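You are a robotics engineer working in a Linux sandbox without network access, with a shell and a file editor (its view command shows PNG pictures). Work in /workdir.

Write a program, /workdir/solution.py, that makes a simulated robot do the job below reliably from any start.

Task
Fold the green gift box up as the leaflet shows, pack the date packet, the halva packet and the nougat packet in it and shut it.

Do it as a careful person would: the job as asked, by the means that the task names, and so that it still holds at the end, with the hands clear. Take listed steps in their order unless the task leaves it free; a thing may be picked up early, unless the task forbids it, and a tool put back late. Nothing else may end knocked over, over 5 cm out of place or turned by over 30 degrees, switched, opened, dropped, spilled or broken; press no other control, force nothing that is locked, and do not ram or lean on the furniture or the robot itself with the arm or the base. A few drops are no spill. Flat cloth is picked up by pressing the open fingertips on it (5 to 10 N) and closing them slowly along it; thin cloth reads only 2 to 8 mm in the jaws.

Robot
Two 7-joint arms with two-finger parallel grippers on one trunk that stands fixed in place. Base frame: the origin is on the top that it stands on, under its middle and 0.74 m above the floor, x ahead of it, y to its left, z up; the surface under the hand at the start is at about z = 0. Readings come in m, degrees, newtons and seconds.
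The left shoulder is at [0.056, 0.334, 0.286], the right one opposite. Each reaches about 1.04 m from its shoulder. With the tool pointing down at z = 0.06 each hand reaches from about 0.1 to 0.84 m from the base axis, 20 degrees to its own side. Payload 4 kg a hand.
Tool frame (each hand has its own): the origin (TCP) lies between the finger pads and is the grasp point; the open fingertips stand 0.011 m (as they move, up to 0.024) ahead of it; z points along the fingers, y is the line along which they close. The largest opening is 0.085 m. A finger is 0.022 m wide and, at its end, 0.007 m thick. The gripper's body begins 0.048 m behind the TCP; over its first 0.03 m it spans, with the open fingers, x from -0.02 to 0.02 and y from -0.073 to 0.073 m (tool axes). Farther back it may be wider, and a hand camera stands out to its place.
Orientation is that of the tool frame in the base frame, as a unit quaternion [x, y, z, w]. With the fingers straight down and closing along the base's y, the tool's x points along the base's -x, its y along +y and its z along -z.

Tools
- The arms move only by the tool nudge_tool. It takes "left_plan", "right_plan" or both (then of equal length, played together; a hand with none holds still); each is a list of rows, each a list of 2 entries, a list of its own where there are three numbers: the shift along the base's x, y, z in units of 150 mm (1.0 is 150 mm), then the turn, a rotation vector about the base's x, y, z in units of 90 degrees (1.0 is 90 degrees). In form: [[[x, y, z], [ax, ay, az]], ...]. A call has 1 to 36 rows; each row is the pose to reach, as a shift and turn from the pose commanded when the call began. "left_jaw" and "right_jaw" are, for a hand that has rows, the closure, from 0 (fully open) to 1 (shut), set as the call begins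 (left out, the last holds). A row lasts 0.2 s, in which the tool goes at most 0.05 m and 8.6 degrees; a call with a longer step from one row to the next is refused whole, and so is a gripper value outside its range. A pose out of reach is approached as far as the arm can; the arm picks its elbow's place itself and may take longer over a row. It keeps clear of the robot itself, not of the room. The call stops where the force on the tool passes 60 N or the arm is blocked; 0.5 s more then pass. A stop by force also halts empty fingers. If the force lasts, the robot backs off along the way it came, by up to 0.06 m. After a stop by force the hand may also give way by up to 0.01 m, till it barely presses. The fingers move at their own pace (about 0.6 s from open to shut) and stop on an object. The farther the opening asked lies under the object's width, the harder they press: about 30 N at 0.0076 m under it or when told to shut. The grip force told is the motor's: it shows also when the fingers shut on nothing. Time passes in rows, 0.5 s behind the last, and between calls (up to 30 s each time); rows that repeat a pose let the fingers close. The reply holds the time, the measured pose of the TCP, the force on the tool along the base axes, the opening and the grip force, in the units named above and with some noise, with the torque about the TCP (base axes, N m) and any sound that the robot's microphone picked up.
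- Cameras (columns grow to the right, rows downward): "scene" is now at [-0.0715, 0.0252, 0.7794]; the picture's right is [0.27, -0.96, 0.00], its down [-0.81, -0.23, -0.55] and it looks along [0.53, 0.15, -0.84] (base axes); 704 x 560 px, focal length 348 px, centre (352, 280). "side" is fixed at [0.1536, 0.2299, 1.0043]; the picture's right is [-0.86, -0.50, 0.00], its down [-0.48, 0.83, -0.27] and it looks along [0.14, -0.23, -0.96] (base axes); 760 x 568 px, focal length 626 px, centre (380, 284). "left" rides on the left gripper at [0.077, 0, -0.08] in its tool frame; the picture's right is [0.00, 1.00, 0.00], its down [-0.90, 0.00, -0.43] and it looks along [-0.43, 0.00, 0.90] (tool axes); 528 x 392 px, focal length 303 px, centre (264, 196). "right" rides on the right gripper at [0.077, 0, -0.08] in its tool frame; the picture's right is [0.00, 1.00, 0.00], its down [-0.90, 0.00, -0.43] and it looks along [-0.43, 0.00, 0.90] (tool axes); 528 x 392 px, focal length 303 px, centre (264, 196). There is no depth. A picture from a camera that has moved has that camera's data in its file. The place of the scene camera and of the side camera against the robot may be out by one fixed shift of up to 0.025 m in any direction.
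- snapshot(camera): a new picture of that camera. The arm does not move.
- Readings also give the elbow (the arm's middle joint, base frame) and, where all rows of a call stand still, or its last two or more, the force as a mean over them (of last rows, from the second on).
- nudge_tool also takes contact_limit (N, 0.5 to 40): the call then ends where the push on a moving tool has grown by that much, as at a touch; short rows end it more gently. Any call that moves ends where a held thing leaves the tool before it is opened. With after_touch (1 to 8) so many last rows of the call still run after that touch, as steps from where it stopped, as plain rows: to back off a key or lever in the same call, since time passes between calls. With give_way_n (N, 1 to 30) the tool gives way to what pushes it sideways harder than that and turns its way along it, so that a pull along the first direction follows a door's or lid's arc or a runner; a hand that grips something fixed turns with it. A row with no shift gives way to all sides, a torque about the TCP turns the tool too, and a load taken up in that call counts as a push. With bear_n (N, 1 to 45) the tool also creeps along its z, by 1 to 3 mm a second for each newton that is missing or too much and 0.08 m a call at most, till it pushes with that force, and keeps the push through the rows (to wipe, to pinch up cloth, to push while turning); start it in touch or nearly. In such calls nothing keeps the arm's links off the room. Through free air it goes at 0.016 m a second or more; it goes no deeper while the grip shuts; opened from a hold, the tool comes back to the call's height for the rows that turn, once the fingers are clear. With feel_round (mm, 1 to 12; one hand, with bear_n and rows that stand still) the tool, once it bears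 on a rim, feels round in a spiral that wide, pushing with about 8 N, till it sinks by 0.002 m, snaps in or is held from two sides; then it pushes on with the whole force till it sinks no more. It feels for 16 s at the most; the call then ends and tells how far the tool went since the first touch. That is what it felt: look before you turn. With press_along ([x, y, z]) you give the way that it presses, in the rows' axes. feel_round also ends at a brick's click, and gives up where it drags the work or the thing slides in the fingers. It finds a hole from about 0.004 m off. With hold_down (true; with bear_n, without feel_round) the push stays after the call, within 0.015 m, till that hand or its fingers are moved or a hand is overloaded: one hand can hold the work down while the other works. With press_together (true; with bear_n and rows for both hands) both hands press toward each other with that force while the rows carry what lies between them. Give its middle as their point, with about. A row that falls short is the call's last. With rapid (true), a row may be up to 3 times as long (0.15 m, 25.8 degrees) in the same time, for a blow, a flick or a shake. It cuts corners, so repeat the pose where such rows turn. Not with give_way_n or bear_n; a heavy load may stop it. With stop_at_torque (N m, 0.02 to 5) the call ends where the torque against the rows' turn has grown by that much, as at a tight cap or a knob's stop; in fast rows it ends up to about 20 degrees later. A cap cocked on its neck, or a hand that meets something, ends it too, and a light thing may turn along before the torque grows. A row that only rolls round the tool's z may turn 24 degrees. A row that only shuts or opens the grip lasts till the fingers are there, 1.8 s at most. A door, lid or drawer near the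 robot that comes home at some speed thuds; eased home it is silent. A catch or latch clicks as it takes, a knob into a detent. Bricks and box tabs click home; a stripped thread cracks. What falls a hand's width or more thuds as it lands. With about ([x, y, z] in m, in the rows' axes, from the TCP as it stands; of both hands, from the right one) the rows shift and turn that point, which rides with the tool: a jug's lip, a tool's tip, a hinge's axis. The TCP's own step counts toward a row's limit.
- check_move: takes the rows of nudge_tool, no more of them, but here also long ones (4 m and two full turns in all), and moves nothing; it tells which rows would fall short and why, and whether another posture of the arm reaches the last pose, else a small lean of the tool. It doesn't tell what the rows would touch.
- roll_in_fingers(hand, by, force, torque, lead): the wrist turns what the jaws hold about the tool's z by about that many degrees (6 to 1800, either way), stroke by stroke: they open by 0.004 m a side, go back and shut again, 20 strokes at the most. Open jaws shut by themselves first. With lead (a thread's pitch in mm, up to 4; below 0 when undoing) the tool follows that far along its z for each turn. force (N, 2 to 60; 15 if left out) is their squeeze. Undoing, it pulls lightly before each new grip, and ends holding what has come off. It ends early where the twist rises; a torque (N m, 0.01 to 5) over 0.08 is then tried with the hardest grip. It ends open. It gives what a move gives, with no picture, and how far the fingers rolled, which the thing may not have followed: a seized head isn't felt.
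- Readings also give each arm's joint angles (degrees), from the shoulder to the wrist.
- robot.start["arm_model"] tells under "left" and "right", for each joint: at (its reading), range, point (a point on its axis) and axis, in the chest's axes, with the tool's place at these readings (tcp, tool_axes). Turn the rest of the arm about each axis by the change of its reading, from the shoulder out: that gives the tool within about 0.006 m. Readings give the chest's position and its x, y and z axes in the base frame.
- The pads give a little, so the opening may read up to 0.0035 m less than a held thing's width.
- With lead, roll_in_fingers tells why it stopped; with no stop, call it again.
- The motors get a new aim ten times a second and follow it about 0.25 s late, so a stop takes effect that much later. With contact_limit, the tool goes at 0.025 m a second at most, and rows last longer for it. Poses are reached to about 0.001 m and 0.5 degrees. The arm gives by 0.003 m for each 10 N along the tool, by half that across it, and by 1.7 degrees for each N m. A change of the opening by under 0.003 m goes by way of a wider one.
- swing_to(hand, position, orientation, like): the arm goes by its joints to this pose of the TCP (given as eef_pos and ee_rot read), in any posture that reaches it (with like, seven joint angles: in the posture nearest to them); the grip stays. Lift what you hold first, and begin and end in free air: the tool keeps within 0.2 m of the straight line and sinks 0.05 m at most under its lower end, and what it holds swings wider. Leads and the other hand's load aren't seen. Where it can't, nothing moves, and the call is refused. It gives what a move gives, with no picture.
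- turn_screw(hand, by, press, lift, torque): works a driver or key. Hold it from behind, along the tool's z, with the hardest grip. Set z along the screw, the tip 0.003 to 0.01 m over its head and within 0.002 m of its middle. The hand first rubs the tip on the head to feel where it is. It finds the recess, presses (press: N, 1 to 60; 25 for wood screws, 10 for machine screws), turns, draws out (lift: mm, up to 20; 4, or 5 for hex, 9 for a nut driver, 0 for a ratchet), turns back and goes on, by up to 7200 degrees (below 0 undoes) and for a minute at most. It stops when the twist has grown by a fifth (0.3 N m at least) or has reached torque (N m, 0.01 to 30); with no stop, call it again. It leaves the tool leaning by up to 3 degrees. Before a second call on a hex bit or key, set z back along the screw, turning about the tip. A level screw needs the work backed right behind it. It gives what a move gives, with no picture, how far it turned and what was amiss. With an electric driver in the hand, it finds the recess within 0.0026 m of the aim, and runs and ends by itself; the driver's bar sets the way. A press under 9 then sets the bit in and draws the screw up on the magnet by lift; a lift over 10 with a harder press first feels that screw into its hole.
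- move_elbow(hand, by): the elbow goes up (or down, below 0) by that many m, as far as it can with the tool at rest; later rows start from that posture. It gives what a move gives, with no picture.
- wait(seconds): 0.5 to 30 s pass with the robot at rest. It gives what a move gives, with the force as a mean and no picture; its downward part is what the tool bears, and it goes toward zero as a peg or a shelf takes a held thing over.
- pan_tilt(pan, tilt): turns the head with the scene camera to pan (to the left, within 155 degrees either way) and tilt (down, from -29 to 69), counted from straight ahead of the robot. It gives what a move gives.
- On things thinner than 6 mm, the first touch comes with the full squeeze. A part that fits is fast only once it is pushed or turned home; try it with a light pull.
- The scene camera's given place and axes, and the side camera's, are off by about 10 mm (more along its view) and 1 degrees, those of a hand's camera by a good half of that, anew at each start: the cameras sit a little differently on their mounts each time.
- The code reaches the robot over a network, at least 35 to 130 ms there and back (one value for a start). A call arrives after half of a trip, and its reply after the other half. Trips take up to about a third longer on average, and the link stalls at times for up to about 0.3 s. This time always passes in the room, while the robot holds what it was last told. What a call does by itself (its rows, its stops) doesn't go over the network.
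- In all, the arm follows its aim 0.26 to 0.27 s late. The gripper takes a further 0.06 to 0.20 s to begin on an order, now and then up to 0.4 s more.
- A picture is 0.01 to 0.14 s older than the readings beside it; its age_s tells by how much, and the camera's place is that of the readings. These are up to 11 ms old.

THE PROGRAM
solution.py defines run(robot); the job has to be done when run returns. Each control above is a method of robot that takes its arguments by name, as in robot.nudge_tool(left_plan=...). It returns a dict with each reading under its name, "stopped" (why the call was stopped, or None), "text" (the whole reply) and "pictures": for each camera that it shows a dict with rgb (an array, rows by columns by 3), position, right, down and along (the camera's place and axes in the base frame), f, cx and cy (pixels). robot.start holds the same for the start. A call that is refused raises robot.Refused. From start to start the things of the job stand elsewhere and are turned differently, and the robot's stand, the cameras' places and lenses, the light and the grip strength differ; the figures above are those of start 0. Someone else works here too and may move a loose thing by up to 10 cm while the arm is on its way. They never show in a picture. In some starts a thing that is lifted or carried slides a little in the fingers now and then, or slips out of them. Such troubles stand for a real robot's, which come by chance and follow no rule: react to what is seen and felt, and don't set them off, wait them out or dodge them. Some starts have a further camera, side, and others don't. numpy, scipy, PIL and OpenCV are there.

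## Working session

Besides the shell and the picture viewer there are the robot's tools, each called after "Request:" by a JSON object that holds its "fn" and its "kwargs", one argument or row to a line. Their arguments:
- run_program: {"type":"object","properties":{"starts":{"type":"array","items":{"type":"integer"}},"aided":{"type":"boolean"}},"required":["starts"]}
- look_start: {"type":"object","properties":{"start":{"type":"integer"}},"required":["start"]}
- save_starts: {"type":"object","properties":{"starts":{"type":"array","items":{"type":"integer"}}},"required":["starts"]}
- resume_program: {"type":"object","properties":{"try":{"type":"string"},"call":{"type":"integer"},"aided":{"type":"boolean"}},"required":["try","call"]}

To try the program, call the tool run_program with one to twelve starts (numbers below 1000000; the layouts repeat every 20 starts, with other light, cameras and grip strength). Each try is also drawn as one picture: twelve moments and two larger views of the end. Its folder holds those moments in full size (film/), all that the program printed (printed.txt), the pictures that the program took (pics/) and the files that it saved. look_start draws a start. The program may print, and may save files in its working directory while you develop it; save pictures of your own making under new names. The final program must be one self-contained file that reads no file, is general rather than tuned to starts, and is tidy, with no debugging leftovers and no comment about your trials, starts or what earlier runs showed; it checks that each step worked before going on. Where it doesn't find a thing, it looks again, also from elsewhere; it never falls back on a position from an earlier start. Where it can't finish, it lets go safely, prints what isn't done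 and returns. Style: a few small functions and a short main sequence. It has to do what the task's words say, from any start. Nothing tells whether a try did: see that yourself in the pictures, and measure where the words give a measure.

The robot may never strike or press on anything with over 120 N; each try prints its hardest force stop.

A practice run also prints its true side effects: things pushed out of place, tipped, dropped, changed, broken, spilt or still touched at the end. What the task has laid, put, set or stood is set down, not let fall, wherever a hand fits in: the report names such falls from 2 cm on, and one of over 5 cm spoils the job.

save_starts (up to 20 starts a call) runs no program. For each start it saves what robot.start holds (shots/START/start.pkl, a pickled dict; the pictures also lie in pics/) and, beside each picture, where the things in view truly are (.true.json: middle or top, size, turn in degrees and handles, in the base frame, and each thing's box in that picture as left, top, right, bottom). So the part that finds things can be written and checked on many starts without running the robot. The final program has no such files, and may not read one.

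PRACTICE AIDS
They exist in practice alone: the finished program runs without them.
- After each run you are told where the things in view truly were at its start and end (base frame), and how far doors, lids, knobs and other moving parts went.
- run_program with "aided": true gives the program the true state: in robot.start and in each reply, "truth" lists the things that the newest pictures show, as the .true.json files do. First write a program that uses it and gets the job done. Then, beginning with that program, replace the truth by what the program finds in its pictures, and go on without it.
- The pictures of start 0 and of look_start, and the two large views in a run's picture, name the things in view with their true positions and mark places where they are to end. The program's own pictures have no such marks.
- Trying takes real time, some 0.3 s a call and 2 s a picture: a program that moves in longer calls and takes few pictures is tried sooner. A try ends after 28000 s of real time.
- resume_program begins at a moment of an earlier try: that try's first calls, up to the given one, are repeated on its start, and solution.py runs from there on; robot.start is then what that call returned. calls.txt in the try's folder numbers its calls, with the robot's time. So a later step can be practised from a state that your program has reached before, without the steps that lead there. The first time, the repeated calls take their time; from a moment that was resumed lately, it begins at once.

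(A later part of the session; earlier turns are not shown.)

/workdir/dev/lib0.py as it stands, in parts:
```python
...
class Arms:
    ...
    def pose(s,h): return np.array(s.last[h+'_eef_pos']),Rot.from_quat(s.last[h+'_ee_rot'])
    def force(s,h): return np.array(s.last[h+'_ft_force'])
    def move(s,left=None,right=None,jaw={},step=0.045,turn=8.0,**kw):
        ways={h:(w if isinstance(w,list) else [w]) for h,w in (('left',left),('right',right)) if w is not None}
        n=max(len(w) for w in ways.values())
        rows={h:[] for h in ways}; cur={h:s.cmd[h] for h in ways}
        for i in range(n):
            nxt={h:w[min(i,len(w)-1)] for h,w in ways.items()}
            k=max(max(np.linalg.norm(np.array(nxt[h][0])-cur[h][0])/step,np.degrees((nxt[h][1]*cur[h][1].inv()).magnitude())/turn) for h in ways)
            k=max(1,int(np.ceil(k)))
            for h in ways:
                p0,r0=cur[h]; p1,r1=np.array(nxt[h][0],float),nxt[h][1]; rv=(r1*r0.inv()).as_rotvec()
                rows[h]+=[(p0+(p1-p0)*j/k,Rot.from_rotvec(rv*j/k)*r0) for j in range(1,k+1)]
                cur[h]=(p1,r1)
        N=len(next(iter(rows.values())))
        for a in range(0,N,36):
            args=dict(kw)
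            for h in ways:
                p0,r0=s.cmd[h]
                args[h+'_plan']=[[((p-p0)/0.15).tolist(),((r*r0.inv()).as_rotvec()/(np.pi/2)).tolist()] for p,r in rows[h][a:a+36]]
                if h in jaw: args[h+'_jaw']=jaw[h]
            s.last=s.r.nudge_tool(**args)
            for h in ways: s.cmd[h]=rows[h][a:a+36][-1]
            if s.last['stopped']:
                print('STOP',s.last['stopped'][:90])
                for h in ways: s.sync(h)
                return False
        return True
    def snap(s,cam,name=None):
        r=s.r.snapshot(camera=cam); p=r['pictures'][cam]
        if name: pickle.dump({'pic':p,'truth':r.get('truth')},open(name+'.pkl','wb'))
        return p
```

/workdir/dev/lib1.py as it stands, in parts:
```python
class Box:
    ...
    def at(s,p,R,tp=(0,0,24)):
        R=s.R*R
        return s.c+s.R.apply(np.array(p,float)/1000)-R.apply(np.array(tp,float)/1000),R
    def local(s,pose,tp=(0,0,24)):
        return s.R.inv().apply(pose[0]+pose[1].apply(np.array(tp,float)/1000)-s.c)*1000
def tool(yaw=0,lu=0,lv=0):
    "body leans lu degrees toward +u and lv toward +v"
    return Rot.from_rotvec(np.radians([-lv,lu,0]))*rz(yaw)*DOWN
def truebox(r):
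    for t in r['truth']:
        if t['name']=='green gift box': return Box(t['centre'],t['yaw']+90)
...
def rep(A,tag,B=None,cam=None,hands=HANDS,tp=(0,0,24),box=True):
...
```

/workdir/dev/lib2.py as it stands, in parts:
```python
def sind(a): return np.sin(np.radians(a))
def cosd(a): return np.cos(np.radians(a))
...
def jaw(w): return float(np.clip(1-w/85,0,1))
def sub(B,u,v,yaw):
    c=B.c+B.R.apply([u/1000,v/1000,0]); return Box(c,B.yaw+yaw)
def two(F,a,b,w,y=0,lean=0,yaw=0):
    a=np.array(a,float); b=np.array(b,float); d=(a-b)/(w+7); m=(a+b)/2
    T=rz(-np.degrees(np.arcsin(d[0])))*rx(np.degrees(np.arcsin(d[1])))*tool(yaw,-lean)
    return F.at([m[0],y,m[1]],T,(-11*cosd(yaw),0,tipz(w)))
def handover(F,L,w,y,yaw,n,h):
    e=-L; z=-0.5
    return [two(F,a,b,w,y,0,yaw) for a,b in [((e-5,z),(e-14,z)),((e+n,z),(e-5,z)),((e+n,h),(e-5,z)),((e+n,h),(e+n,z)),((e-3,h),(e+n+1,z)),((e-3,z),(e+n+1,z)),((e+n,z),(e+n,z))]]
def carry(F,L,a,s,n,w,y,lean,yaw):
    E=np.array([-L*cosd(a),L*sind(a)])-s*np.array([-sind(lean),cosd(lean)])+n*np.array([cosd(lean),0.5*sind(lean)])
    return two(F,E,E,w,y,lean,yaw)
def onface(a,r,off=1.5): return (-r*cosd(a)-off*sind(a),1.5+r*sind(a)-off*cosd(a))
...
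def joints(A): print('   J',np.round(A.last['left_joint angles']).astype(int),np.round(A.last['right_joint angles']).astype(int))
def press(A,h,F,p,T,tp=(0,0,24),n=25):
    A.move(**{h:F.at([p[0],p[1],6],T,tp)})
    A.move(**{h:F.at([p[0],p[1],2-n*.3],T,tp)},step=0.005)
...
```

```bash
cd /workdir; head -12 runs/015_start0/printed.txt; ls runs/015_start0/film runs/015_start0/pics; cat runs/015_start0/calls.txt | tr '\n' ';' | sed 's/nudge_tool/n/g'
```

```text
9 hold |  | box [0 0 2] 0 t0 l(23.4,0.2,4.3) F(-3.4,4.8,26.6) r(-136.5,0.5,-4.8) F(-0.1,-0.1,-0.1)
14 55 | fw=52 | box [ 2 -1  2] 0 t0 l(25.8,-0.3,4.5) F(0.9,4.1,26.5) r(-97.8,0.9,19.4) F(-7.4,-0.6,2.1)
16 over | fw=142 lfe=-12 rfe=-12 | box [ 2 -1  2] 0 t0 l(25.8,-0.3,4.5) F(0.0,3.1,26.5) r(-31.6,1.0,11.1) F(-7.8,-4.4,14.5)
28 held | fw=147 lfe=-28 rfe=-28 | box [ 2 -1  2] 0 t0 l(25.9,-0.4,4.5) F(0.3,3.5,26.4) r(-29.4,1.1,8.4) F(-5.2,-2.6,10.5)
30 free | fw=87 lfe=-13 rfe=-13 | box [ 2 -1  2] 0 t0 l(25.9,-0.4,4.5) F(0.2,4.0,26.7) r(-95.5,-0.2,75.8) F(0.1,-0.9,-0.4)
41 hold | fw=87 lfe=-13 rfe=-13 | box [ 2 -1  2] 0 t0 l(302.1,-0.5,-5.1) F(0.0,-0.1,-0.4) r(-25.5,-0.3,2.4) F(-1.8,-5.0,17.7)
   J [  0  68 -54  73  55  66 131] [ 51  47 -21  97  24  40  92]
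45 handover | bw=2 fw=87 l=3 lfe=-13 rfe=-13 | box [-1  1  2] 0 t0 l(292.8,2.3,-13.1) F(3.5,1.3,1.2) r(-26.8,1.8,2.6) F(-3.5,-2.0,17.9)
48 arc 55 | bw=44 fw=87 l=14 lfe=-13 rfe=-13 tf=4 | box [-1  1  2] 0 t0 l(188.9,-0.2,154.2) F(0.7,0.3,-0.4) r(-26.8,1.9,2.6) F(-3.0,-1.5,18.1)
50 closed | bw=48 fw=87 l=11 lfe=-13 rfe=-13 tf=3 | box [-1  1  2] 0 t0 l(184.6,0.4,160.5) F(2.1,0.6,-0.3) r(-26.7,1.9,2.6) F(-3.9,-1.4,18.4)
55 rolled | bw=51 fw=87 l=9 lfe=-13 rfe=-13 tf=3 | box [-1  1  2] 0 t0 l(181.5,-0.6,163.4) F(1.5,-0.5,-0.2) r(-26.3,2.0,2.6) F(-2.6,-2.5,17.4)
   J [ 17  41 -16  74   4  80 -29] [ 52  47 -20  98  23  40  93]
runs/015_start0/film:
00_0s.png
01_5s.png
02_14s.png
03_28s.png
04_38s.png
05_45s.png
06_55s.png
07_60s.png
08_63s.png
09_76s.png
10_80s.png
11_80s.png

runs/015_start0/pics:
000_left.json
000_left.png
000_right.json
000_right.png
000_scene.json
000_scene.png
000_side.json
000_side.png
004_side.json
004_side.png
017_side.json
017_side.png
035_scene.json
035_scene.png
036_side.json
036_side.png
041_scene.json
041_scene.png
1 5.3 s n;2 6.3 s n;3 6.4 s snapshot;4 7.5 s n;5 8.7 s n;6 13.9 s n;7 15.6 s n;8 28.2 s wait;9 30.2 s n;10 31.5 s n;11 37.5 s n;12 39.1 s n;13 39.2 s snapshot;14 40.1 s n;15 41.3 s n;16 45.1 s n;17 48.0 s n;18 49.5 s n;19 54.9 s n;20 56.4 s n;21 57.8 s n;22 59.0 s n;23 60.0 s n;24 60.9 s n;25 61.7 s n;26 62.5 s n;27 63.4 s n;28 63.5 s snapshot;29 63.6 s snapshot;30 76.2 s wait;31 77.9 s n;32 79.8 s n;33 80.0 s snapshot;
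```

View /workdir/runs/015_start0/film.png

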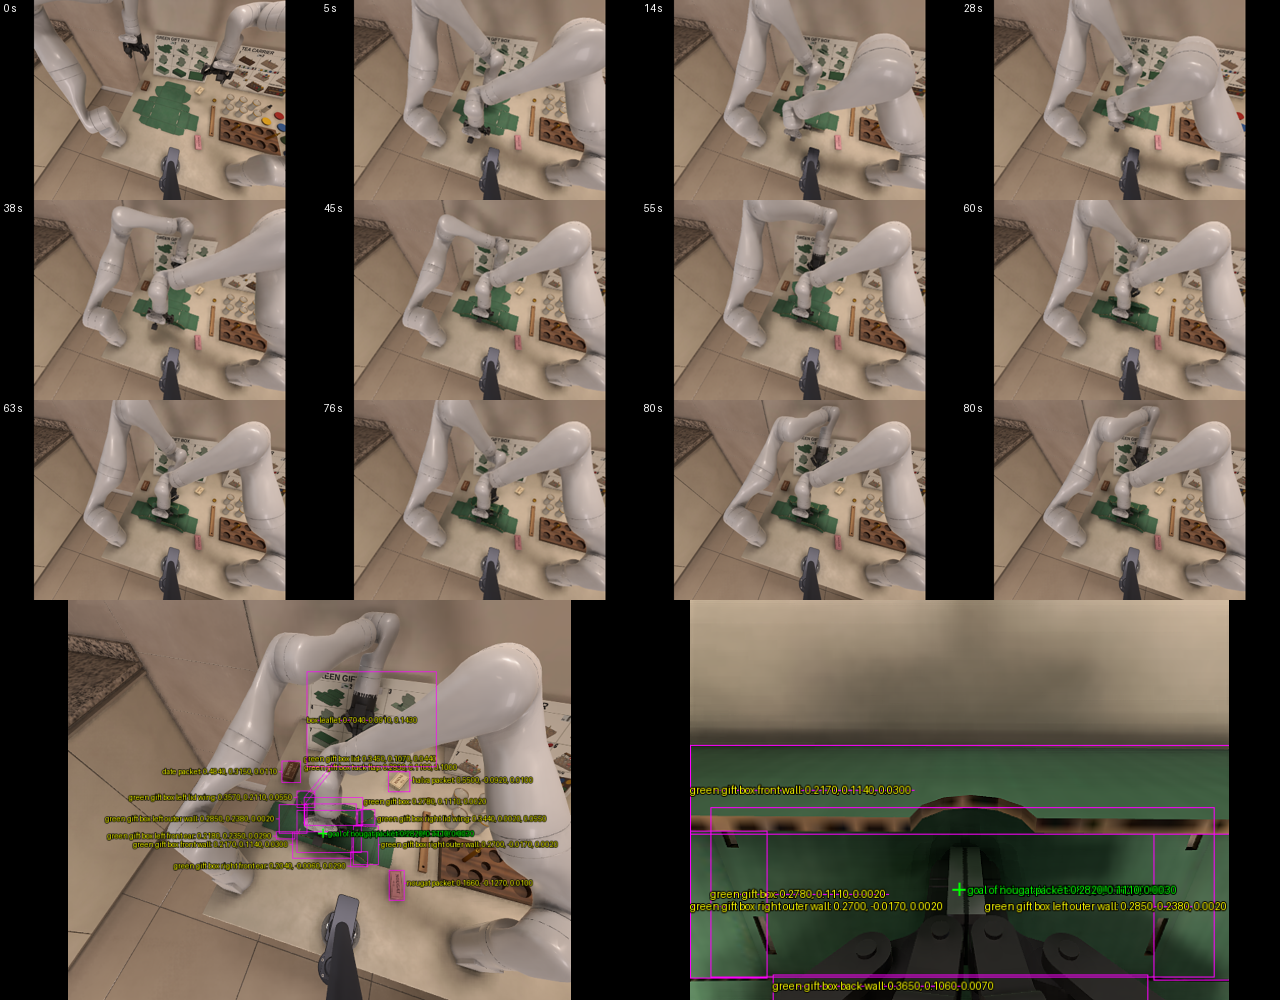

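```bash
cd /workdir; cat > dev/e13.py <<'E'
def stride(F,a,r0,r1,w,lean,yaw=0,lift=10):
    P=lambda r,o=0:np.array(onface(a,r,1.5+o))
    return [two(F,p,q,w,0,lean,yaw) for p,q in ((P(r0),P(r0,lift)),(P(r0),P(r1,lift)),(P(r0),P(r1)),(P(r0,lift),P(r1)),(P(r1,lift),P(r1)),(P(r1),P(r1)))]
def back2(A,B):
    F=sub(B,59,0,180); w=85; L=223.5
    R=lambda t:rep(A,t,B,tp=(0,0,24),hands=('left',))
    Q=lambda a,r,l=25,w=85:two(F,onface(a,r),onface(a,r),w,0,l)
    A.move(left=[Q(70,L-28,25,0),Q(88,L-38,25,0)]); R('88')
    A.move(left=[Q(88,L-36)]*3,jaw={'left':0}); R('open')
    A.move(left=stride(F,88,L-36,155,w,25)); R('stride')
    for r in (120,76): A.move(left=Q(90,r),step=0.02); R('slide %d'%r)
    A.move(left=stride(F,90,76,42,w,25)); R('stride')
    for a in (110,130,145,156): A.move(left=Q(a,42),step=0.02); R('over %d'%a)
    joints(A); A.snap('side')
    A.last=A.r.wait(seconds=12); R('held')
    A.move(left=[Q(a,42,l) for a,l in ((135,25),(115,30),(95,35),(75,45))],step=0.03); R('free')
    A.move(left=[F.at([-80,0,40],tool(0,-45)),F.at([-200,0,140],tool(0,-25))]); R('clear'); joints(A)
    A.snap('scene')
def run(robot):
    A=Arms(robot); B=truebox(robot.start)
    back2(A,B)
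E
cd dev; cat lib0.py lib1.py lib2.py e13.py > ../solution.py
```

```text
(no output)
```

Request:
{"fn": "resume_program", "kwargs": {
  "try": "015_start0",
  "call": 19,
  "aided": true
}}

```text
start 0: the program ran to its end; ended at 85 s after 15 calls; force stops 0; side effects: gift box is still touched; picture: runs/016_start0/film.png
truly, at the start (base frame, m): green gift box middle [0.296, 0.107, 0.002], turned -93.0 degrees; date packet middle [0.484, 0.315, 0.011], turned 0.0 degrees; green gift box inside top [0.3, 0.107, 0.003], turned -93.0 degrees; halva packet middle [0.55, -0.092, 0.01], turned -25.0 degrees; nougat packet middle [0.166, -0.127, 0.01], turned -169.0 degrees; brass thumb nut middle [0.495, -0.205, 0.007], turned 0.0 degrees; green gift box right lid wing middle [0.466, -0.01, 0.002], turned to 0.0 degrees (shut 90.0, open 0.0); tea glass middle [0.42, -0.28, 0.038], turned 0.0 degrees; green gift box right back ear middle [0.376, -0.018, 0.002], turned to 0.0 degrees (shut 90.0, open 0.0); wooden handle bar middle [0.335, -0.2, 0.007], turned 0.0 degrees; tea glass middle [0.5, -0.285, 0.038], turned 0.0 degrees; green gift box right inner wall middle [0.286, -0.084, 0.002], turned to 0.0 degrees (shut 90.0, open 0.0); green gift box right wall top middle [0.287, -0.053, 0.002], turned to 0.0 degrees (shut 90.0, open 0.0); green gift box left lid wing middle [0.477, 0.206, 0.002], turned to 0.0 degrees (shut 90.0, open 0.0); green gift box right outer wall middle [0.289, -0.02, 0.002], turned to -0.0 degrees (shut 90.0, open 0.0); green gift box left back ear middle [0.388, 0.223, 0.002], turned to 0.0 degrees (shut 90.0, open 0.0)
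truly, at the end (base frame, m): green gift box middle [0.252, 0.113, 0.002], turned -93.0 degrees; date packet middle [0.484, 0.315, 0.011], turned 0.0 degrees; green gift box inside top [0.256, 0.113, 0.003], turned -93.0 degrees; halva packet middle [0.55, -0.092, 0.01], turned -25.0 degrees; nougat packet middle [0.156, -0.13, 0.01], turned -164.0 degrees; green gift box back wall middle [0.333, 0.11, 0.021], turned to 40.6 degrees (shut 90.0, open 0.0); green gift box front wall middle [0.191, 0.116, 0.03], turned to 85.9 degrees (shut 90.0, open 0.0); green gift box tuck flap middle [0.452, 0.104, 0.141], turned to 1.0 degrees (shut 90.0, open 0.0); green gift box right outer wall middle [0.247, -0.014, 0.002], turned to 0.1 degrees (shut 90.0, open 0.0); green gift box left outer wall middle [0.258, 0.241, 0.002], turned to 0.0 degrees (shut 90.0, open 0.0); green gift box right back ear middle [0.327, -0.011, 0.02], turned to 0.0 degrees (shut 90.0, open 0.0); green gift box lid middle [0.395, 0.107, 0.081], turned to 5.6 degrees (shut 90.0, open 0.0); green gift box left back ear middle [0.337, 0.231, 0.02], turned to 0.0 degrees (shut 90.0, open 0.0); box leaflet middle [0.704, 0.091, 0.143], turned -87.0 degrees; green gift box right front ear middle [0.18, -0.004, 0.029], turned to -12.6 degrees (shut 90.0, open 0.0); green gift box left front ear middle [0.191, 0.236, 0.029], turned to -12.6 degrees (shut 90.0, open 0.0)
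truly, parts that move: green gift box right lid wing turns from 90 (shut) to 0 (open) degrees: 0 at the start, 0 to 0 on the way, -0 at the end; green gift box right back ear turns from 90 (shut) to 0 (open) degrees: 0 at the start, 0 to 0 on the way, 0 at the end; green gift box right inner wall turns from 90 (shut) to 0 (open) degrees: 0 at the start, 0 to 0 on the way, 0 at the end; green gift box right wall top turns from 90 (shut) to 0 (open) degrees: 0 at the start, 0 to 0 on the way, -0 at the end; green gift box left lid wing turns from 90 (shut) to 0 (open) degrees: 0 at the start, 0 to 0 on the way, -0 at the end; green gift box right outer wall turns from 90 (shut) to 0 (open) degrees: -0 at the start, -0 to 0.1 on the way, 0.1 at the end; green gift box left back ear turns from 90 (shut) to 0 (open) degrees: 0 at the start, 0 to 0 on the way, 0 at the end; green gift box front wall turns from 90 (shut) to 0 (open) degrees: 0 at the start, 0 to 146.3 on the way, 85.9 at the end
56 88 | bw=77 fw=87 l=15 lfe=-13 rfe=-13 tf=2 | box [-1  0  3] 0 t1 l(75.9,-0.6,180.6) F(1.0,-0.1,0.1)
58 open | bw=78 fw=87 l=12 lfe=-13 rfe=-13 tf=2 | box [-1  0  3] 0 t1 l(70.6,-0.0,170.6) F(0.9,0.1,-0.3)
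60 stride | bw=80 fw=87 l=11 lfe=-13 rfe=-13 tf=1 | box [-2  0  2] 0 t1 l(70.2,0.1,139.9) F(0.9,-0.1,0.7)
61 slide 120 | bw=80 fw=86 l=10 lfe=-13 rfe=-13 tf=1 | box [-11   0   2] 0 t0 l(64.3,0.6,105.0) F(0.6,0.6,0.2)
62 slide 76 | bw=77 fw=86 l=11 lfe=-13 rfe=-13 tf=1 | box [-14   0   2] 0 t0 l(65.0,-0.4,61.8) F(0.8,-0.4,-0.1)
65 stride | bw=75 fw=86 l=10 lfe=-13 rfe=-13 | box [-21   2   2] 0 t0 l(65.5,0.4,26.5) F(0.8,0.1,-0.3)
66 over 110 | bw=80 fw=86 l=10 lfe=-13 rfe=-13 | box [-22   2   2] 0 t0 l(50.4,0.6,24.8) F(1.2,-0.4,-0.2)
67 over 130 | bw=80 fw=86 l=10 lfe=-13 rfe=-13 | box [-35   2   2] 1 t0 l(37.0,0.6,18.1) F(1.4,-0.5,-1.2)
68 over 145 | bw=80 fw=86 l=11 lfe=-13 rfe=-13 | box [-41   3   2] 0 t0 l(30.8,0.3,11.4) F(3.2,-0.3,0.7)
68 over 156 | bw=80 fw=86 l=11 lfe=-13 rfe=-13 | box [-42   3   2] 0 t0 l(27.9,-0.2,5.3) F(6.3,0.0,3.7)
   J [ 20  48 -14 102  -2  54 -28] [ 52  46 -20  98  24  39  92]
81 held | bw=80 fw=86 l=11 lfe=-13 rfe=-13 | box [-42   3   2] 0 t0 l(27.8,0.0,5.1) F(5.6,-0.3,3.3)
83 free | bw=52 fw=86 l=7 rfe=-13 tf=1 | box [-43   3   2] 0 t0 l(69.1,0.1,24.6) F(0.1,0.2,-0.2)
85 clear | bw=41 fw=86 l=6 lfe=-13 rfe=-13 tf=1 | box [-43   3   2] 0 t0 l(259.1,0.8,139.2) F(0.4,-0.1,-1.1)
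   J [ 18  62 -12  36   2 106 -22] [ 51  47 -21  98  24  40  93]
```

```bash
ls /workdir/runs | tail -2
```

```text
015_start0
016_start0
```

```bash
cd /workdir/dev; python3 - <<'E'
s=open('lib2.py').read()
s=s[:s.index('def press(')]+'''def press(A,h,F,p,T,tp=(0,0,24),n=30):
    f0=A.force(h)[2] if F.local(A.pose(h),tp)[2]>8 else 0
    z=-4
    A.move(**{h:[F.at([p[0],p[1],6],T,tp)]})
    for i in range(3):
        A.move(**{h:[F.at([p[0],p[1],z],T,tp)]*4},step=0.005)
        f=A.last[h+'_mean force'][2]-f0
        if f>n-4: break
        z-=min(8,(n-f)*0.35)
def stride(F,a,r0,r1,w,lean,yaw=0,lift=10):
    P=lambda r,o=0:np.array(onface(a,r,1.5+o))
    return [two(F,p,q,w,0,lean,yaw) for p,q in ((P(r0),P(r0,lift)),(P(r0),P(r1,lift)),(P(r0),P(r1)),(P(r0,lift),P(r1)),(P(r1,lift),P(r1)),(P(r1),P(r1)))]
'''
open('lib2.py','w').write(s)
s=open('e13.py').read()
s=s[s.index('def back2'):].replace("    back2(A,B)","    press(A,'right',B,(-25,0),tool(0)); rep(A,'hold',B); back2(A,B)")
open('e13.py','w').write(s)
E
cat lib0.py lib1.py lib2.py e13.py > ../solution.py
```

```text
(no output)
```

Request:
{"fn": "resume_program", "kwargs": {
  "try": "015_start0",
  "call": 19,
  "aided": true
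}}

```text
start 0: the program ran to its end; ended at 88 s after 18 calls; force stops 0; side effects: gift box is still touched; picture: runs/017_start0/film.png
truly, at the start (base frame, m): green gift box middle [0.296, 0.107, 0.002], turned -93.0 degrees; date packet middle [0.484, 0.315, 0.011], turned 0.0 degrees; green gift box inside top [0.3, 0.107, 0.003], turned -93.0 degrees; halva packet middle [0.55, -0.092, 0.01], turned -25.0 degrees; nougat packet middle [0.166, -0.127, 0.01], turned -169.0 degrees; brass thumb nut middle [0.495, -0.205, 0.007], turned 0.0 degrees; green gift box right lid wing middle [0.466, -0.01, 0.002], turned to 0.0 degrees (shut 90.0, open 0.0); tea glass middle [0.42, -0.28, 0.038], turned 0.0 degrees; green gift box right back ear middle [0.376, -0.018, 0.002], turned to 0.0 degrees (shut 90.0, open 0.0); wooden handle bar middle [0.335, -0.2, 0.007], turned 0.0 degrees; tea glass middle [0.5, -0.285, 0.038], turned 0.0 degrees; green gift box right inner wall middle [0.286, -0.084, 0.002], turned to 0.0 degrees (shut 90.0, open 0.0); green gift box right wall top middle [0.287, -0.053, 0.002], turned to 0.0 degrees (shut 90.0, open 0.0); green gift box left lid wing middle [0.477, 0.206, 0.002], turned to 0.0 degrees (shut 90.0, open 0.0); green gift box right outer wall middle [0.289, -0.02, 0.002], turned to -0.0 degrees (shut 90.0, open 0.0); green gift box left back ear middle [0.388, 0.223, 0.002], turned to 0.0 degrees (shut 90.0, open 0.0)
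truly, at the end (base frame, m): green gift box middle [0.295, 0.108, 0.002], turned -93.0 degrees; date packet middle [0.484, 0.315, 0.011], turned 0.0 degrees; green gift box inside top [0.299, 0.108, 0.003], turned -93.0 degrees; halva packet middle [0.55, -0.092, 0.01], turned -25.0 degrees; nougat packet middle [0.166, -0.127, 0.01], turned -169.0 degrees; green gift box front wall middle [0.234, 0.112, 0.03], turned to 86.8 degrees (shut 90.0, open 0.0); green gift box back wall middle [0.361, 0.105, 0.03], turned to 76.0 degrees (shut 90.0, open 0.0); green gift box tuck flap middle [0.461, 0.1, 0.162], turned to 0.5 degrees (shut 90.0, open 0.0); green gift box left front ear middle [0.235, 0.232, 0.029], turned to -12.6 degrees (shut 90.0, open 0.0); green gift box right front ear middle [0.222, -0.008, 0.029], turned to -12.6 degrees (shut 90.0, open 0.0); green gift box left outer wall middle [0.301, 0.236, 0.002], turned to 0.1 degrees (shut 90.0, open 0.0); green gift box right outer wall middle [0.288, -0.019, 0.002], turned to 0.1 degrees (shut 90.0, open 0.0); box leaflet middle [0.704, 0.091, 0.143], turned -87.0 degrees; green gift box left back ear middle [0.367, 0.226, 0.028], turned to -0.6 degrees (shut 90.0, open 0.0); green gift box right back ear middle [0.354, -0.016, 0.028], turned to -0.6 degrees (shut 90.0, open 0.0); green gift box lid middle [0.406, 0.103, 0.101], turned to -28.0 degrees (shut 90.0, open 0.0)
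truly, parts that move: green gift box right lid wing turns from 90 (shut) to 0 (open) degrees: 0 at the start, 0 to 0 on the way, -0 at the end; green gift box right back ear turns from 90 (shut) to 0 (open) degrees: 0 at the start, -6.8 to 0 on the way, -0.6 at the end; green gift box right inner wall turns from 90 (shut) to 0 (open) degrees: 0 at the start, 0 to 0 on the way, 0 at the end; green gift box right wall top turns from 90 (shut) to 0 (open) degrees: 0 at the start, 0 to 0 on the way, 0 at the end; green gift box left lid wing turns from 90 (shut) to 0 (open) degrees: 0 at the start, 0 to 0 on the way, -0 at the end; green gift box right outer wall turns from 90 (shut) to 0 (open) degrees: -0 at the start, -0 to 0.1 on the way, 0.1 at the end; green gift box left back ear turns from 90 (shut) to 0 (open) degrees: 0 at the start, -6.8 to 0 on the way, -0.6 at the end; green gift box tuck flap turns from 90 (shut) to 0 (open) degrees: 3.2 at the start, 0.5 to 3.2 on the way, 0.5 at the end
54 hold | bw=45 fw=87 l=15 lfe=-13 rfe=-13 tf=3 | box [0 0 2] 0 t0 l(185.5,-0.7,160.5) F(1.0,-0.2,-0.6) r(-24.9,0.1,2.5) F(-3.6,-7.3,27.1)
60 88 | bw=78 fw=87 l=15 lfe=-13 rfe=-13 tf=2 | box [0 0 2] 0 t0 l(76.4,-0.5,183.4) F(1.3,0.7,0.2)
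61 open | bw=79 fw=87 l=12 lfe=-13 rfe=-13 tf=2 | box [0 0 2] 0 t0 l(72.5,-0.4,173.2) F(0.9,0.7,-0.3)
64 stride | bw=80 fw=87 l=12 lfe=-13 rfe=-13 tf=1 | box [0 0 2] 0 t0 l(70.6,1.0,139.8) F(0.6,0.3,0.5)
65 slide 120 | bw=84 fw=87 l=11 lfe=-13 rfe=-13 tf=1 | box [0 0 2] 0 t0 l(65.7,-0.1,104.8) F(1.8,0.5,1.7)
66 slide 76 | bw=87 fw=87 l=9 lfe=-13 rfe=-13 tf=1 | box [0 0 2] 0 t0 l(66.3,2.1,62.2) F(1.7,-1.1,2.1)
69 stride | bw=90 fw=87 l=6 lfe=-13 rfe=-13 | box [0 0 2] 0 t0 l(65.2,-0.0,27.5) F(2.2,-0.2,0.3)
69 over 110 | bw=104 fw=87 l=-3 lfe=-13 rfe=-13 | box [0 0 2] 0 t0 l(54.8,0.1,26.6) F(9.6,0.8,1.7)
70 over 130 | bw=117 fw=87 l=-25 lfe=-13 rfe=-13 | box [0 0 2] 0 t0 l(45.0,-0.3,23.0) F(11.9,2.3,9.0)
71 over 145 | bw=131 fw=87 l=-48 lfe=-13 rfe=-13 | box [0 0 2] 0 t0 l(36.1,-0.2,17.4) F(9.9,1.5,13.9)
72 over 156 | bw=136 fw=87 l=-54 lbe=-2 lfe=-13 rbe=-2 rfe=-13 | box [0 0 2] 0 t0 l(33.1,-0.6,14.6) F(12.6,2.5,23.2)
   J [ 20  47 -15 101  -1  56 -28] [ 52  46 -20  98  25  39  91]
85 held | bw=138 fw=87 l=-57 lbe=-7 lfe=-13 rbe=-7 rfe=-13 | box [0 0 2] 0 t0 l(32.0,-0.5,13.3) F(11.7,2.4,22.1)
86 free | bw=88 fw=87 l=-28 lbe=-1 lfe=-13 rbe=-1 rfe=-13 | box [0 0 2] 0 t0 l(68.4,0.1,24.4) F(0.9,0.0,-0.7)
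88 clear | bw=76 fw=87 l=-28 lbe=-1 lfe=-13 rbe=-1 rfe=-13 tf=0 | box [0 0 2] 0 t0 l(258.3,-0.0,141.4) F(-0.7,0.4,-0.7)
   J [ 18  62 -11  36   1 106 -22] [ 51  47 -21  98  24  40  93]
```

```bash
cd /workdir/dev; cat > geo.py <<'E'
"offline clearance model (mm, box frame)"
import numpy as np, cv2
from scipy.spatial.transform import Rotation as Rot
from scipy.spatial import cKDTree
def mir(p): return p+[(a,-b) for a,b in p[::-1]]
def fl(p,su=1,sv=1): return [(a*su,b*sv) for a,b in p]
EAR=[(114.5,95),(112,125),(98,149),(66,149),(62,145),(62,95)]
P={'floor':(None,None,None,mir([(-59,98),(59,98)])),
 'fw':('floor',(-59,0),(0,1,0),mir([(-116.5,95),(-59,95)])),
 'bw':('floor',(59,0),(0,-1,0),mir([(59,95),(117,95)])),
 'l':('bw',(117,0),(0,-1,0),mir([(117,87),(231.5,87)])),
 'tf':('l',(231.5,0),(0,-1,0),mir([(231.5,82),(262,82),(276.6,76),(282.5,62)]))}
for s,c in((1,'l'),(-1,'r')):
    ax=(s,0,0)
    P[c+'fe']=('fw',(0,95*s),ax,fl(EAR,-1,s)); P[c+'be']=('bw',(0,95*s),ax,fl(EAR,1,s))
    P[c+'ow']=('floor',(0,98*s),ax,fl([(-60,98),(-60,156),(60,156),(60,98)],1,s))
    P[c+'wt']=(c+'ow',(0,156*s),ax,fl([(-56,156),(-56,163),(56,163),(56,156)],1,s))
    P[c+'iw']=(c+'wt',(0,163*s),ax,fl([(-56,163),(-53,218.5),(-42,218.5),(-42,221),(-21,221),(-21,218.5),(21,218.5),(21,221),(42,221),(42,218.5),(53,218.5),(56,163)],1,s))
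    P[c+'lw']=('l',(0,87*s),ax,fl([(120,87),(123,100),(135,115),(167,135),(207,135),(223,87)],1,s))
def frames(ang):
    T={'floor':np.eye(4)}
    for k,(par,o,ax,_) in P.items():
        if par is None: continue
        M=np.eye(4); R=Rot.from_rotvec(np.array(ax)*np.radians(ang.get(k,0))).as_matrix(); o=np.array([*o,1.5])
        M[:3,:3]=R; M[:3,3]=o-R@o; T[k]=T[par]@M
    return T
def pdist(q,poly):
    poly=np.array(poly,float); a=poly; b=np.roll(poly,-1,0); d=b-a
    t=np.clip(((q[:,None,:2]-a)*d).sum(2)/(d*d).sum(1),0,1)
    e=np.linalg.norm(q[:,None,:2]-a-t[...,None]*d,axis=2).min(1)
    c=((a[:,1]>q[:,1:2])!=(b[:,1]>q[:,1:2]))&(q[:,:1]<a[:,0]+(q[:,1:2]-a[:,1])*d[:,0]/np.where(d[:,1]==0,1e-9,d[:,1]))
    e[c.sum(1)%2==1]=0
    return np.hypot(e,q[:,2]-1.5)-1.5
def tipz(w): return np.sqrt(57.5**2-(w/2-5.5)**2)-33.1
def boxpts(x,y,z,h=3):
    g=[np.linspace(a,b,max(2,int(abs(b-a)/h)+1)) for a,b in(x,y,z)]; G=np.stack(np.meshgrid(*g,indexing='ij'),-1)
    m=np.zeros(G.shape[:3],bool); m[[0,-1]]=m[:,[0,-1]]=m[:,:,[0,-1]]=True
    return G[m]
def cyl(r,z0,z1,h=5):
    a=np.linspace(0,2*np.pi,int(2*np.pi*r/h),endpoint=False); z=np.linspace(z0,z1,int(abs(z1-z0)/h)+2)
    return np.array([(r*np.cos(t),r*np.sin(t),k) for t in a for k in z])
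_c={}
def grip(w):
    w=round(w)
    if w in _c: return _c[w]
    t=tipz(w); h=w/2; K=61+12*w/85; G={}
    zs=np.array([t,t-24,t-37,t-50,-63,-80,-95]); ys=np.array([h+7,h+7,h+14,min(h+31,K),K,K,40])
    for s,n in((1,'+'),(-1,'-')):
        G['tip'+n]=boxpts((-11,11),(s*h,s*(h+7)),(t-24,t),2); L=[]
        for z in np.arange(t-24,-95,-2.5):
            yo=np.interp(-z,-zs,ys); yi=h if z>t-37 else np.interp(-z,[37-t,72],[h,8]); x=11 if z>t-37 else 19.5
            L.append(boxpts((-x,x),(s*yi,s*yo),(z,z-.01)))
        G['link'+n]=np.vstack(L)
    G['base']=np.vstack([cyl(38,-66,-140),boxpts((-19.5,19.5),(-30,30),(-48,-66))]); G['wrist']=cyl(46,-140,-340,8); G['cam']=boxpts((40,100),(-46,46),(-52,-101),5)
    _c[w]=G; return G
def place(pose,w): return {k:pose[1].apply(v)+pose[0]*1000 for k,v in grip(w).items()}
def clear(pose,w,ang,lim=8,skip=()):
    T=frames(ang); out=[]
    for g,q in place(pose,w).items():
        if q[:,2].min()<lim and not g.startswith('tip'): out.append((q[:,2].min(),g,'table'))
        for k in P:
            if k in skip: continue
            l=(q-T[k][:3,3])@T[k][:3,:3]; l=l[abs(l[:,2]-1.5)<lim+2]
            if len(l):
                d=pdist(l,P[k][3]).min()
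                if d<lim: out.append((d,g,k))
    return ' '.join('%s/%s %.0f'%(g,k,d) for d,g,k in sorted(out))
def apart(p1,w1,p2,w2):
    a=place(p1,w1); b=place(p2,w2)
    d=min((cKDTree(a[i]).query(b[j][::3])[0].min(),i,j) for i in a for j in b)
    return '%s/%s %.0f'%(d[1],d[2],d[0])
def draw(fn,scenes,sc=1.3):
    rows=[]
    for ang,hands in scenes:
        T=frames(ang); ims=[]
        for ex,ey,o in (((0,-1,0),(0,0,-1),(.5,.92)),((1,0,0),(0,0,-1),(.5,.92)),((0,-1,0),(-1,0,0),(.5,.55))):
            im=np.full((400,520,3),255,np.uint8); f=lambda q:np.round(np.c_[q@ex*sc+520*o[0],q@ey*sc+400*o[1]]).astype(np.int32)
            for (pose,w),col in zip(hands,((200,120,120),(120,120,220))):
                for q in place(pose,w).values():
                    p=f(q); p=p[(p>=0).all(1)&(p<(520,400)).all(1)]; im[p[:,1],p[:,0]]=col
            for k in P: cv2.polylines(im,[f(np.c_[P[k][3],np.full(len(P[k][3]),1.5)]@T[k][:3,:3].T+T[k][:3,3])],True,(0,120,0),1)
            ims.append(im)
        rows.append(np.hstack(ims))
    cv2.imwrite(fn,np.vstack(rows))
E
cat > ear_plan.py <<'E'
exec(open('lib0.py').read()+open('lib1.py').read()+open('lib2.py').read())
from geo import clear,apart,draw
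B=Box((0,0),0)
def ear(B,su,sv,phi,lu,lv,r=38,z=36,yaw=0):
    off=1.5+11*abs(cosd(phi))+7*abs(sind(phi))
    return B.at([su*(59-r*sind(phi)+off*cosd(phi)),sv*(95+r*cosd(phi)+off*sind(phi)),z],tool(yaw,lu,sv*lv))
st=dict(fw=87,bw=86,l=-28)
H=B.at([0,-35,3],tool(0,0,-20)); print('holder',clear(H,0,st,15))
for name,su,lu,lv in(('lfe',-1,0,0),('lbe',1,-15,15),('lbe',1,0,25),('lbe',1,-25,10)):
  print(name,lu,lv)
  for phi in (-35,-13,20,60,90,120,150):
    p=ear(B,su,1,phi,lu,lv); print('  ',phi,clear(p,0,{**st,name:max(phi,-13)}),'|',apart(p,0,H,0))
E
python3 ear_plan.py
```

```text
holder tip-/floor -1 tip+/floor -0 cam/rfe 2 cam/fw 2
lfe 0 0
   -35  | link-/cam 82
   -13 tip+/lfe -1 tip-/lfe -1 link-/lfe 4 link+/lfe 6 | link-/link+ 91
   20 tip-/lfe -1 tip+/lfe 0 link-/lfe 6 | link-/link+ 90
   60 tip-/lfe -1 tip+/lfe 5 link-/lfe 7 | link-/link+ 78
   90 tip-/lfe 0 link-/lfe 3 tip+/lfe 7 link+/lfe 8 | link-/link+ 56
   120 tip-/lfe 1 link-/lfe 5 tip+/lfe 7 | link-/link+ 41
   150 tip-/lfe 2 tip+/lfe 5 link-/lfe 8 link+/lfe 8 | link-/link+ 24
lbe -15 15
   -35 link-/llw -1 base/llw -1 link+/llw 3 tip+/lbe 5 link+/lbe 5 link-/l 5 link-/lbe 5 tip-/lbe 5 | link-/link+ 99
   -13 link-/llw -1 tip-/lbe -1 tip+/lbe -1 link-/lbe 5 link+/lbe 7 | link-/link+ 107
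   20 tip-/lbe -1 tip+/lbe -1 link-/lbe 8 | link-/link+ 112
   60 tip-/lbe -1 tip+/lbe 5 | link-/link+ 102
   90 tip-/lbe -0 tip+/lbe 7 | link-/link+ 80
   120 tip-/lbe 2 tip+/lbe 8 | link-/link+ 65
   150 tip-/lbe 3 tip+/lbe 6 | link-/link+ 48
lbe 0 25
   -35 link-/llw -1 base/llw -1 | cam/link+ 121
   -13 tip+/lbe -1 link-/llw -1 tip-/lbe -1 base/llw -1 | cam/link+ 132
   20 tip-/lbe -1 tip+/lbe 0 link-/llw 3 | link-/link+ 134
   60 tip-/lbe -1 tip+/lbe 5 | link-/link+ 123
   90 tip-/lbe 1 tip+/lbe 7 | link-/link+ 101
   120 tip-/lbe 2 tip+/lbe 7 | link-/link+ 86
   150 tip-/lbe 3 tip+/lbe 6 | link-/link+ 68
lbe -25 10
   -35 link-/llw -1 link+/llw -1 link+/lbe 1 tip+/lbe 1 link-/lbe 1 tip-/lbe 2 link-/l 5 | link-/link+ 85
   -13 tip-/lbe -1 tip+/lbe -1 link-/llw -1 link-/lbe 3 link+/lbe 5 | link-/link+ 94
   20 tip+/lbe -1 tip-/lbe -1 link-/lbe 6 link+/lbe 7 | link-/link+ 101
   60 tip-/lbe -1 tip+/lbe 4 | link-/link+ 91
   90 tip-/lbe -0 tip+/lbe 7 | link-/link+ 71
   120 tip-/lbe 2 | link-/link+ 55
   150 tip-/lbe 4 tip+/lbe 7 | link-/link+ 37
```

```bash
cd /workdir/dev; cat > ear_plan.py <<'E'
exec(open('lib0.py').read()+open('lib1.py').read()+open('lib2.py').read())
from geo import clear,apart,draw
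B=Box((0,0),0)
def worst(p):
    m=(20,'')
    for st in (dict(bw=86,l=-28),dict(bw=78,l=-32),dict(bw=88,l=-20)):
        s=clear(p,0,st,20,skip=('lbe','fw','lfe','rfe','rbe','rlw','row','rwt','riw'))
        if s: t=s.split(); m=min(m,(float(t[1]),t[0]))
    return m
for yaw in (0,-30,30,90,270,180):
  for lu,lv in ((0,20),(0,30),(-15,20),(-15,30),(-30,10),(-30,20),(0,40)):
    print(yaw,lu,lv,[worst(B.at([u,140,30],tool(yaw,lu,lv))) for u in (92,75,55)])
E
python3 ear_plan.py
```

```text
0 0 20 [(-1.0, 'link-/llw'), (-1.0, 'link-/llw'), (-1.0, 'link-/llw')]
0 0 30 [(-1.0, 'link-/llw'), (-1.0, 'link-/llw'), (3.0, 'link-/llw')]
0 -15 20 [(-1.0, 'link-/llw'), (-1.0, 'link-/llw'), (13.0, 'link-/llw')]
0 -15 30 [(-1.0, 'link-/llw'), (3.0, 'link-/llw'), (18.0, 'link-/llw')]
0 -30 10 [(-1.0, 'link-/llw'), (2.0, 'link-/llw'), (20, '')]
0 -30 20 [(-1.0, 'link-/llw'), (8.0, 'link-/llw'), (19.0, 'tip+/low')]
0 0 40 [(12.0, 'link-/llw'), (12.0, 'link-/llw'), (13.0, 'link-/llw')]
-30 0 20 [(-1.0, 'link-/llw'), (-1.0, 'link-/llw'), (10.0, 'base/llw')]
-30 0 30 [(-1.0, 'link-/llw'), (2.0, 'link-/llw'), (17.0, 'link-/llw')]
-30 -15 20 [(-1.0, 'link-/llw'), (6.0, 'link-/llw'), (20, '')]
-30 -15 30 [(2.0, 'link-/llw'), (13.0, 'link-/llw'), (20, '')]
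-30 -30 10 [(-1.0, 'link-/llw'), (9.0, 'link-/llw'), (20, '')]
-30 -30 20 [(4.0, 'link-/llw'), (15.0, 'link-/llw'), (20, '')]
-30 0 40 [(8.0, 'link-/llw'), (11.0, 'link-/llw'), (19.0, 'tip+/low')]
30 0 20 [(-1.0, 'link-/llw'), (-1.0, 'link-/llw'), (-1.0, 'link-/llw')]
30 0 30 [(-1.0, 'link-/llw'), (-1.0, 'link-/llw'), (3.0, 'link-/llw')]
30 -15 20 [(-1.0, 'link-/llw'), (-1.0, 'link-/llw'), (5.0, 'link-/llw')]
30 -15 30 [(-1.0, 'link-/llw'), (5.0, 'link-/llw'), (15.0, 'link-/llw')]
30 -30 10 [(-1.0, 'link-/llw'), (-1.0, 'link-/llw'), (17.0, 'link-/llw')]
30 -30 20 [(-1.0, 'link-/llw'), (5.0, 'link-/llw'), (20, '')]
30 0 40 [(9.0, 'cam/llw'), (9.0, 'link-/llw'), (16.0, 'link-/llw')]
90 0 20 [(-1.0, 'cam/llw'), (-1.0, 'cam/l'), (-1.0, 'cam/l')]
90 0 30 [(-1.0, 'cam/llw'), (-1.0, 'cam/llw'), (-1.0, 'cam/llw')]
90 -15 20 [(-1.0, 'cam/llw'), (-1.0, 'cam/llw'), (7.0, 'cam/llw')]
90 -15 30 [(-1.0, 'cam/llw'), (-1.0, 'cam/llw'), (10.0, 'cam/llw')]
90 -30 10 [(-1.0, 'link-/llw'), (-1.0, 'link-/llw'), (17.0, 'link-/llw')]
90 -30 20 [(-1.0, 'cam/llw'), (8.0, 'link-/llw'), (20, '')]
90 0 40 [(-1.0, 'cam/llw'), (-1.0, 'cam/llw'), (-1.0, 'cam/llw')]
270 0 20 [(-1.0, 'base/llw'), (1.0, 'base/llw'), (8.0, 'link+/llw')]
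270 0 30 [(15.0, 'link+/llw'), (15.0, 'link+/llw'), (19.0, 'link+/llw')]
270 -15 20 [(4.0, 'base/llw'), (7.0, 'link+/llw'), (9.0, 'link+/llw')]
270 -15 30 [(14.0, 'link+/llw'), (18.0, 'link+/llw'), (20, '')]
270 -30 10 [(-1.0, 'link+/llw'), (-1.0, 'link+/llw'), (17.0, 'link+/llw')]
270 -30 20 [(7.0, 'link+/llw'), (8.0, 'link+/llw'), (20, '')]
270 0 40 [(20, ''), (20, ''), (20, '')]
180 0 20 [(-1.0, 'link+/llw'), (-1.0, 'cam/llw'), (-1.0, 'cam/llw')]
180 0 30 [(-1.0, 'link+/llw'), (-1.0, 'link+/llw'), (2.0, 'cam/llw')]
180 -15 20 [(-1.0, 'link+/llw'), (-1.0, 'cam/llw'), (-1.0, 'cam/llw')]
180 -15 30 [(-1.0, 'link+/llw'), (3.0, 'link+/llw'), (5.0, 'cam/llw')]
180 -30 10 [(-1.0, 'cam/llw'), (-1.0, 'cam/llw'), (-1.0, 'cam/llw')]
180 -30 20 [(-1.0, 'link+/llw'), (-1.0, 'cam/llw'), (5.0, 'cam/llw')]
180 0 40 [(12.0, 'link+/llw'), (12.0, 'link+/llw'), (13.0, 'link+/llw')]
```

```bash
cd /workdir/dev; tail -3 ../runs/017_start0/calls.txt; cat > e14.py <<'E'
WORK={1:'left',-1:'right'}
def earpose(B,su,sv,phi,lu=0,lv=0,r=40,z=32):
    off=1.5+11*abs(cosd(phi))+7*abs(sind(phi))
    return B.at([su*(59-r*sind(phi)+off*cosd(phi)),sv*(95+r*cosd(phi)+off*sind(phi)),z],tool(0,lu,sv*lv))
def hold(A,B,s):
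    h=WORK[-s]; H=tool(0,0,-s*12)
    A.move(**{h:[B.at([5,-s*40,110],H),B.at([5,-s*40,30],H)]},jaw={h:1}); press(A,h,B,(5,-s*40),H)
def park(A,B,s):
    h=WORK[s]; p=B.local(A.pose(h))
    A.move(**{h:[B.at([p[0],p[1],110],B.R.inv()*A.cmd[h][1]),B.at([-20,s*200,130],tool(0))]})
def ears(A,B,s,over,wait):
    h=WORK[s]; R=lambda t:rep(A,t,B,hands=(h,))
    E=lambda su,phi,**k:earpose(B,su,s,phi,**k)
    A.move(**{h:[B.at([-95,s*135,100],tool(0)),B.at([-95,s*135,32],tool(0))]},jaw={h:1})
    A.move(**{h:[E(-1,p) for p in (0,25,50,75,100,125,over[0])]},step=0.02); R('over'); A.last=A.r.wait(seconds=wait[0])
    A.move(**{h:[E(-1,p) for p in (120,95,70,50)]+[E(-1,50,z=90)]},step=0.03); R('free')
    T=tool(0,0,s*40)
    A.move(**{h:[B.at([20,s*185,80],T),B.at([95,s*180,55],T),B.at([95,s*140,30],T)]}); R('behind'); joints(A)
    A.move(**{h:[E(1,p,lu=lu,lv=lv,r=r) for p,lu,lv,r in ((0,0,40,44),(25,-4,36,42),(50,-8,28,40),(75,-10,20,40),(100,-12,12,40),(125,-12,8,40),(over[1],-12,5,40))]},step=0.02); R('over'); A.last=A.r.wait(seconds=wait[1])
    A.move(**{h:[E(1,p,lu=-10,lv=lv) for p,lv in ((120,8),(95,14),(70,22))]+[B.at([20,s*140,90],tool(0,-10,s*20))]},step=0.03); R('free')
def rollpt(th,s_):
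    return np.array([1+7*sind(th/2)+s_*sind(th)-1.5*cosd(th),59.5+7*cosd(th/2)+s_*cosd(th)+1.5*sind(th)])
def side(A,B,s):
    h=WORK[s]; R=lambda t:rep(A,t+' w%.1f'%(A.last[h+'_opening']*1000),B,hands=(h,))
    F=sub(B,0,s*98,-s*90); w=56; L=123; yaw=90+s*90; sg=-s
    M=lambda W,**k:A.move(**{h:W},**k)
    M([B.at([0,s*200,110],tool(45)),two(F,(-L-5,60),(-L-14,60),w,0,0,yaw),two(F,(-L-5,8),(-L-14,8),w,0,0,yaw)],jaw={h:jaw(w)})
    M(handover(F,L,w,0,yaw,5,10),step=0.008,turn=4); R('handover')
    M([carry(F,L,a,10,n,w,0,l,yaw) for a,l,n in ((8,4,5),(14,8,5),(22,12,5),(35,15,4),(50,15,3),(65,15,2))]+[two(F,onface(80,106),onface(80,106),w,0,15,yaw)],step=0.02); R('80')
    def I(p,t,y,lean,w=w,edge=1):
        T=tool(yaw-t,-lean); c=np.array([p[0]-edge*(11*cosd(t)+3.5*sind(t)),y,p[1]])
        return F.at(c,T,(0,sg*(w/2+3.5),tipz(w)))
    M([I(onface(80,106),t,31.5*cosd(t),15) for t in (30,60,90)]); R('turned'); joints(A)
    M([I(rollpt(th,42),90,0,15) for th in (0,25,50,75)],step=0.015); R('75')
    M([I(rollpt(th,42),90,0,15) for th in (90,105)],step=0.015); R('105')
    for th,s_,lean in ((125,44,10),(145,46,8),(160,48,5),(172,48,3)):
        p=rollpt(th,s_); w2=(p[0]+1.5)/cosd(lean)
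        M([I(p,90,0,lean,w2,-1)]*2,jaw={h:jaw(w2)},step=0.01); R('%d'%th)
    M([F.at([3.5,0,11],tool(yaw-90))]*4,jaw={h:1},step=0.01); R('shut'); print(A.last['text'][-300:])
    M([F.at([3.5,0,11],tool(yaw-90))]*3,jaw={h:jaw(35)}); R('open')
    M([F.at([3.5,0,100],tool(yaw-90))]); R('up'); A.snap(h)
def run(robot):
    A=Arms(robot); B=truebox(robot.start)
    A.move(right=B.at([-25,0,110],tool(0)),left=[B.at([250,200,150],tool(90)),B.at([0,230,150],tool(0))]); park(A,B,-1)
    hold(A,B,1); ears(A,B,1,(140,150),(4,4)); side(A,B,1); A.snap('side')
E
cat lib0.py lib1.py lib2.py e14.py > ../solution.py
```

```text
35 86.3 s nudge_tool
36 88.3 s nudge_tool
37 88.4 s snapshot
```

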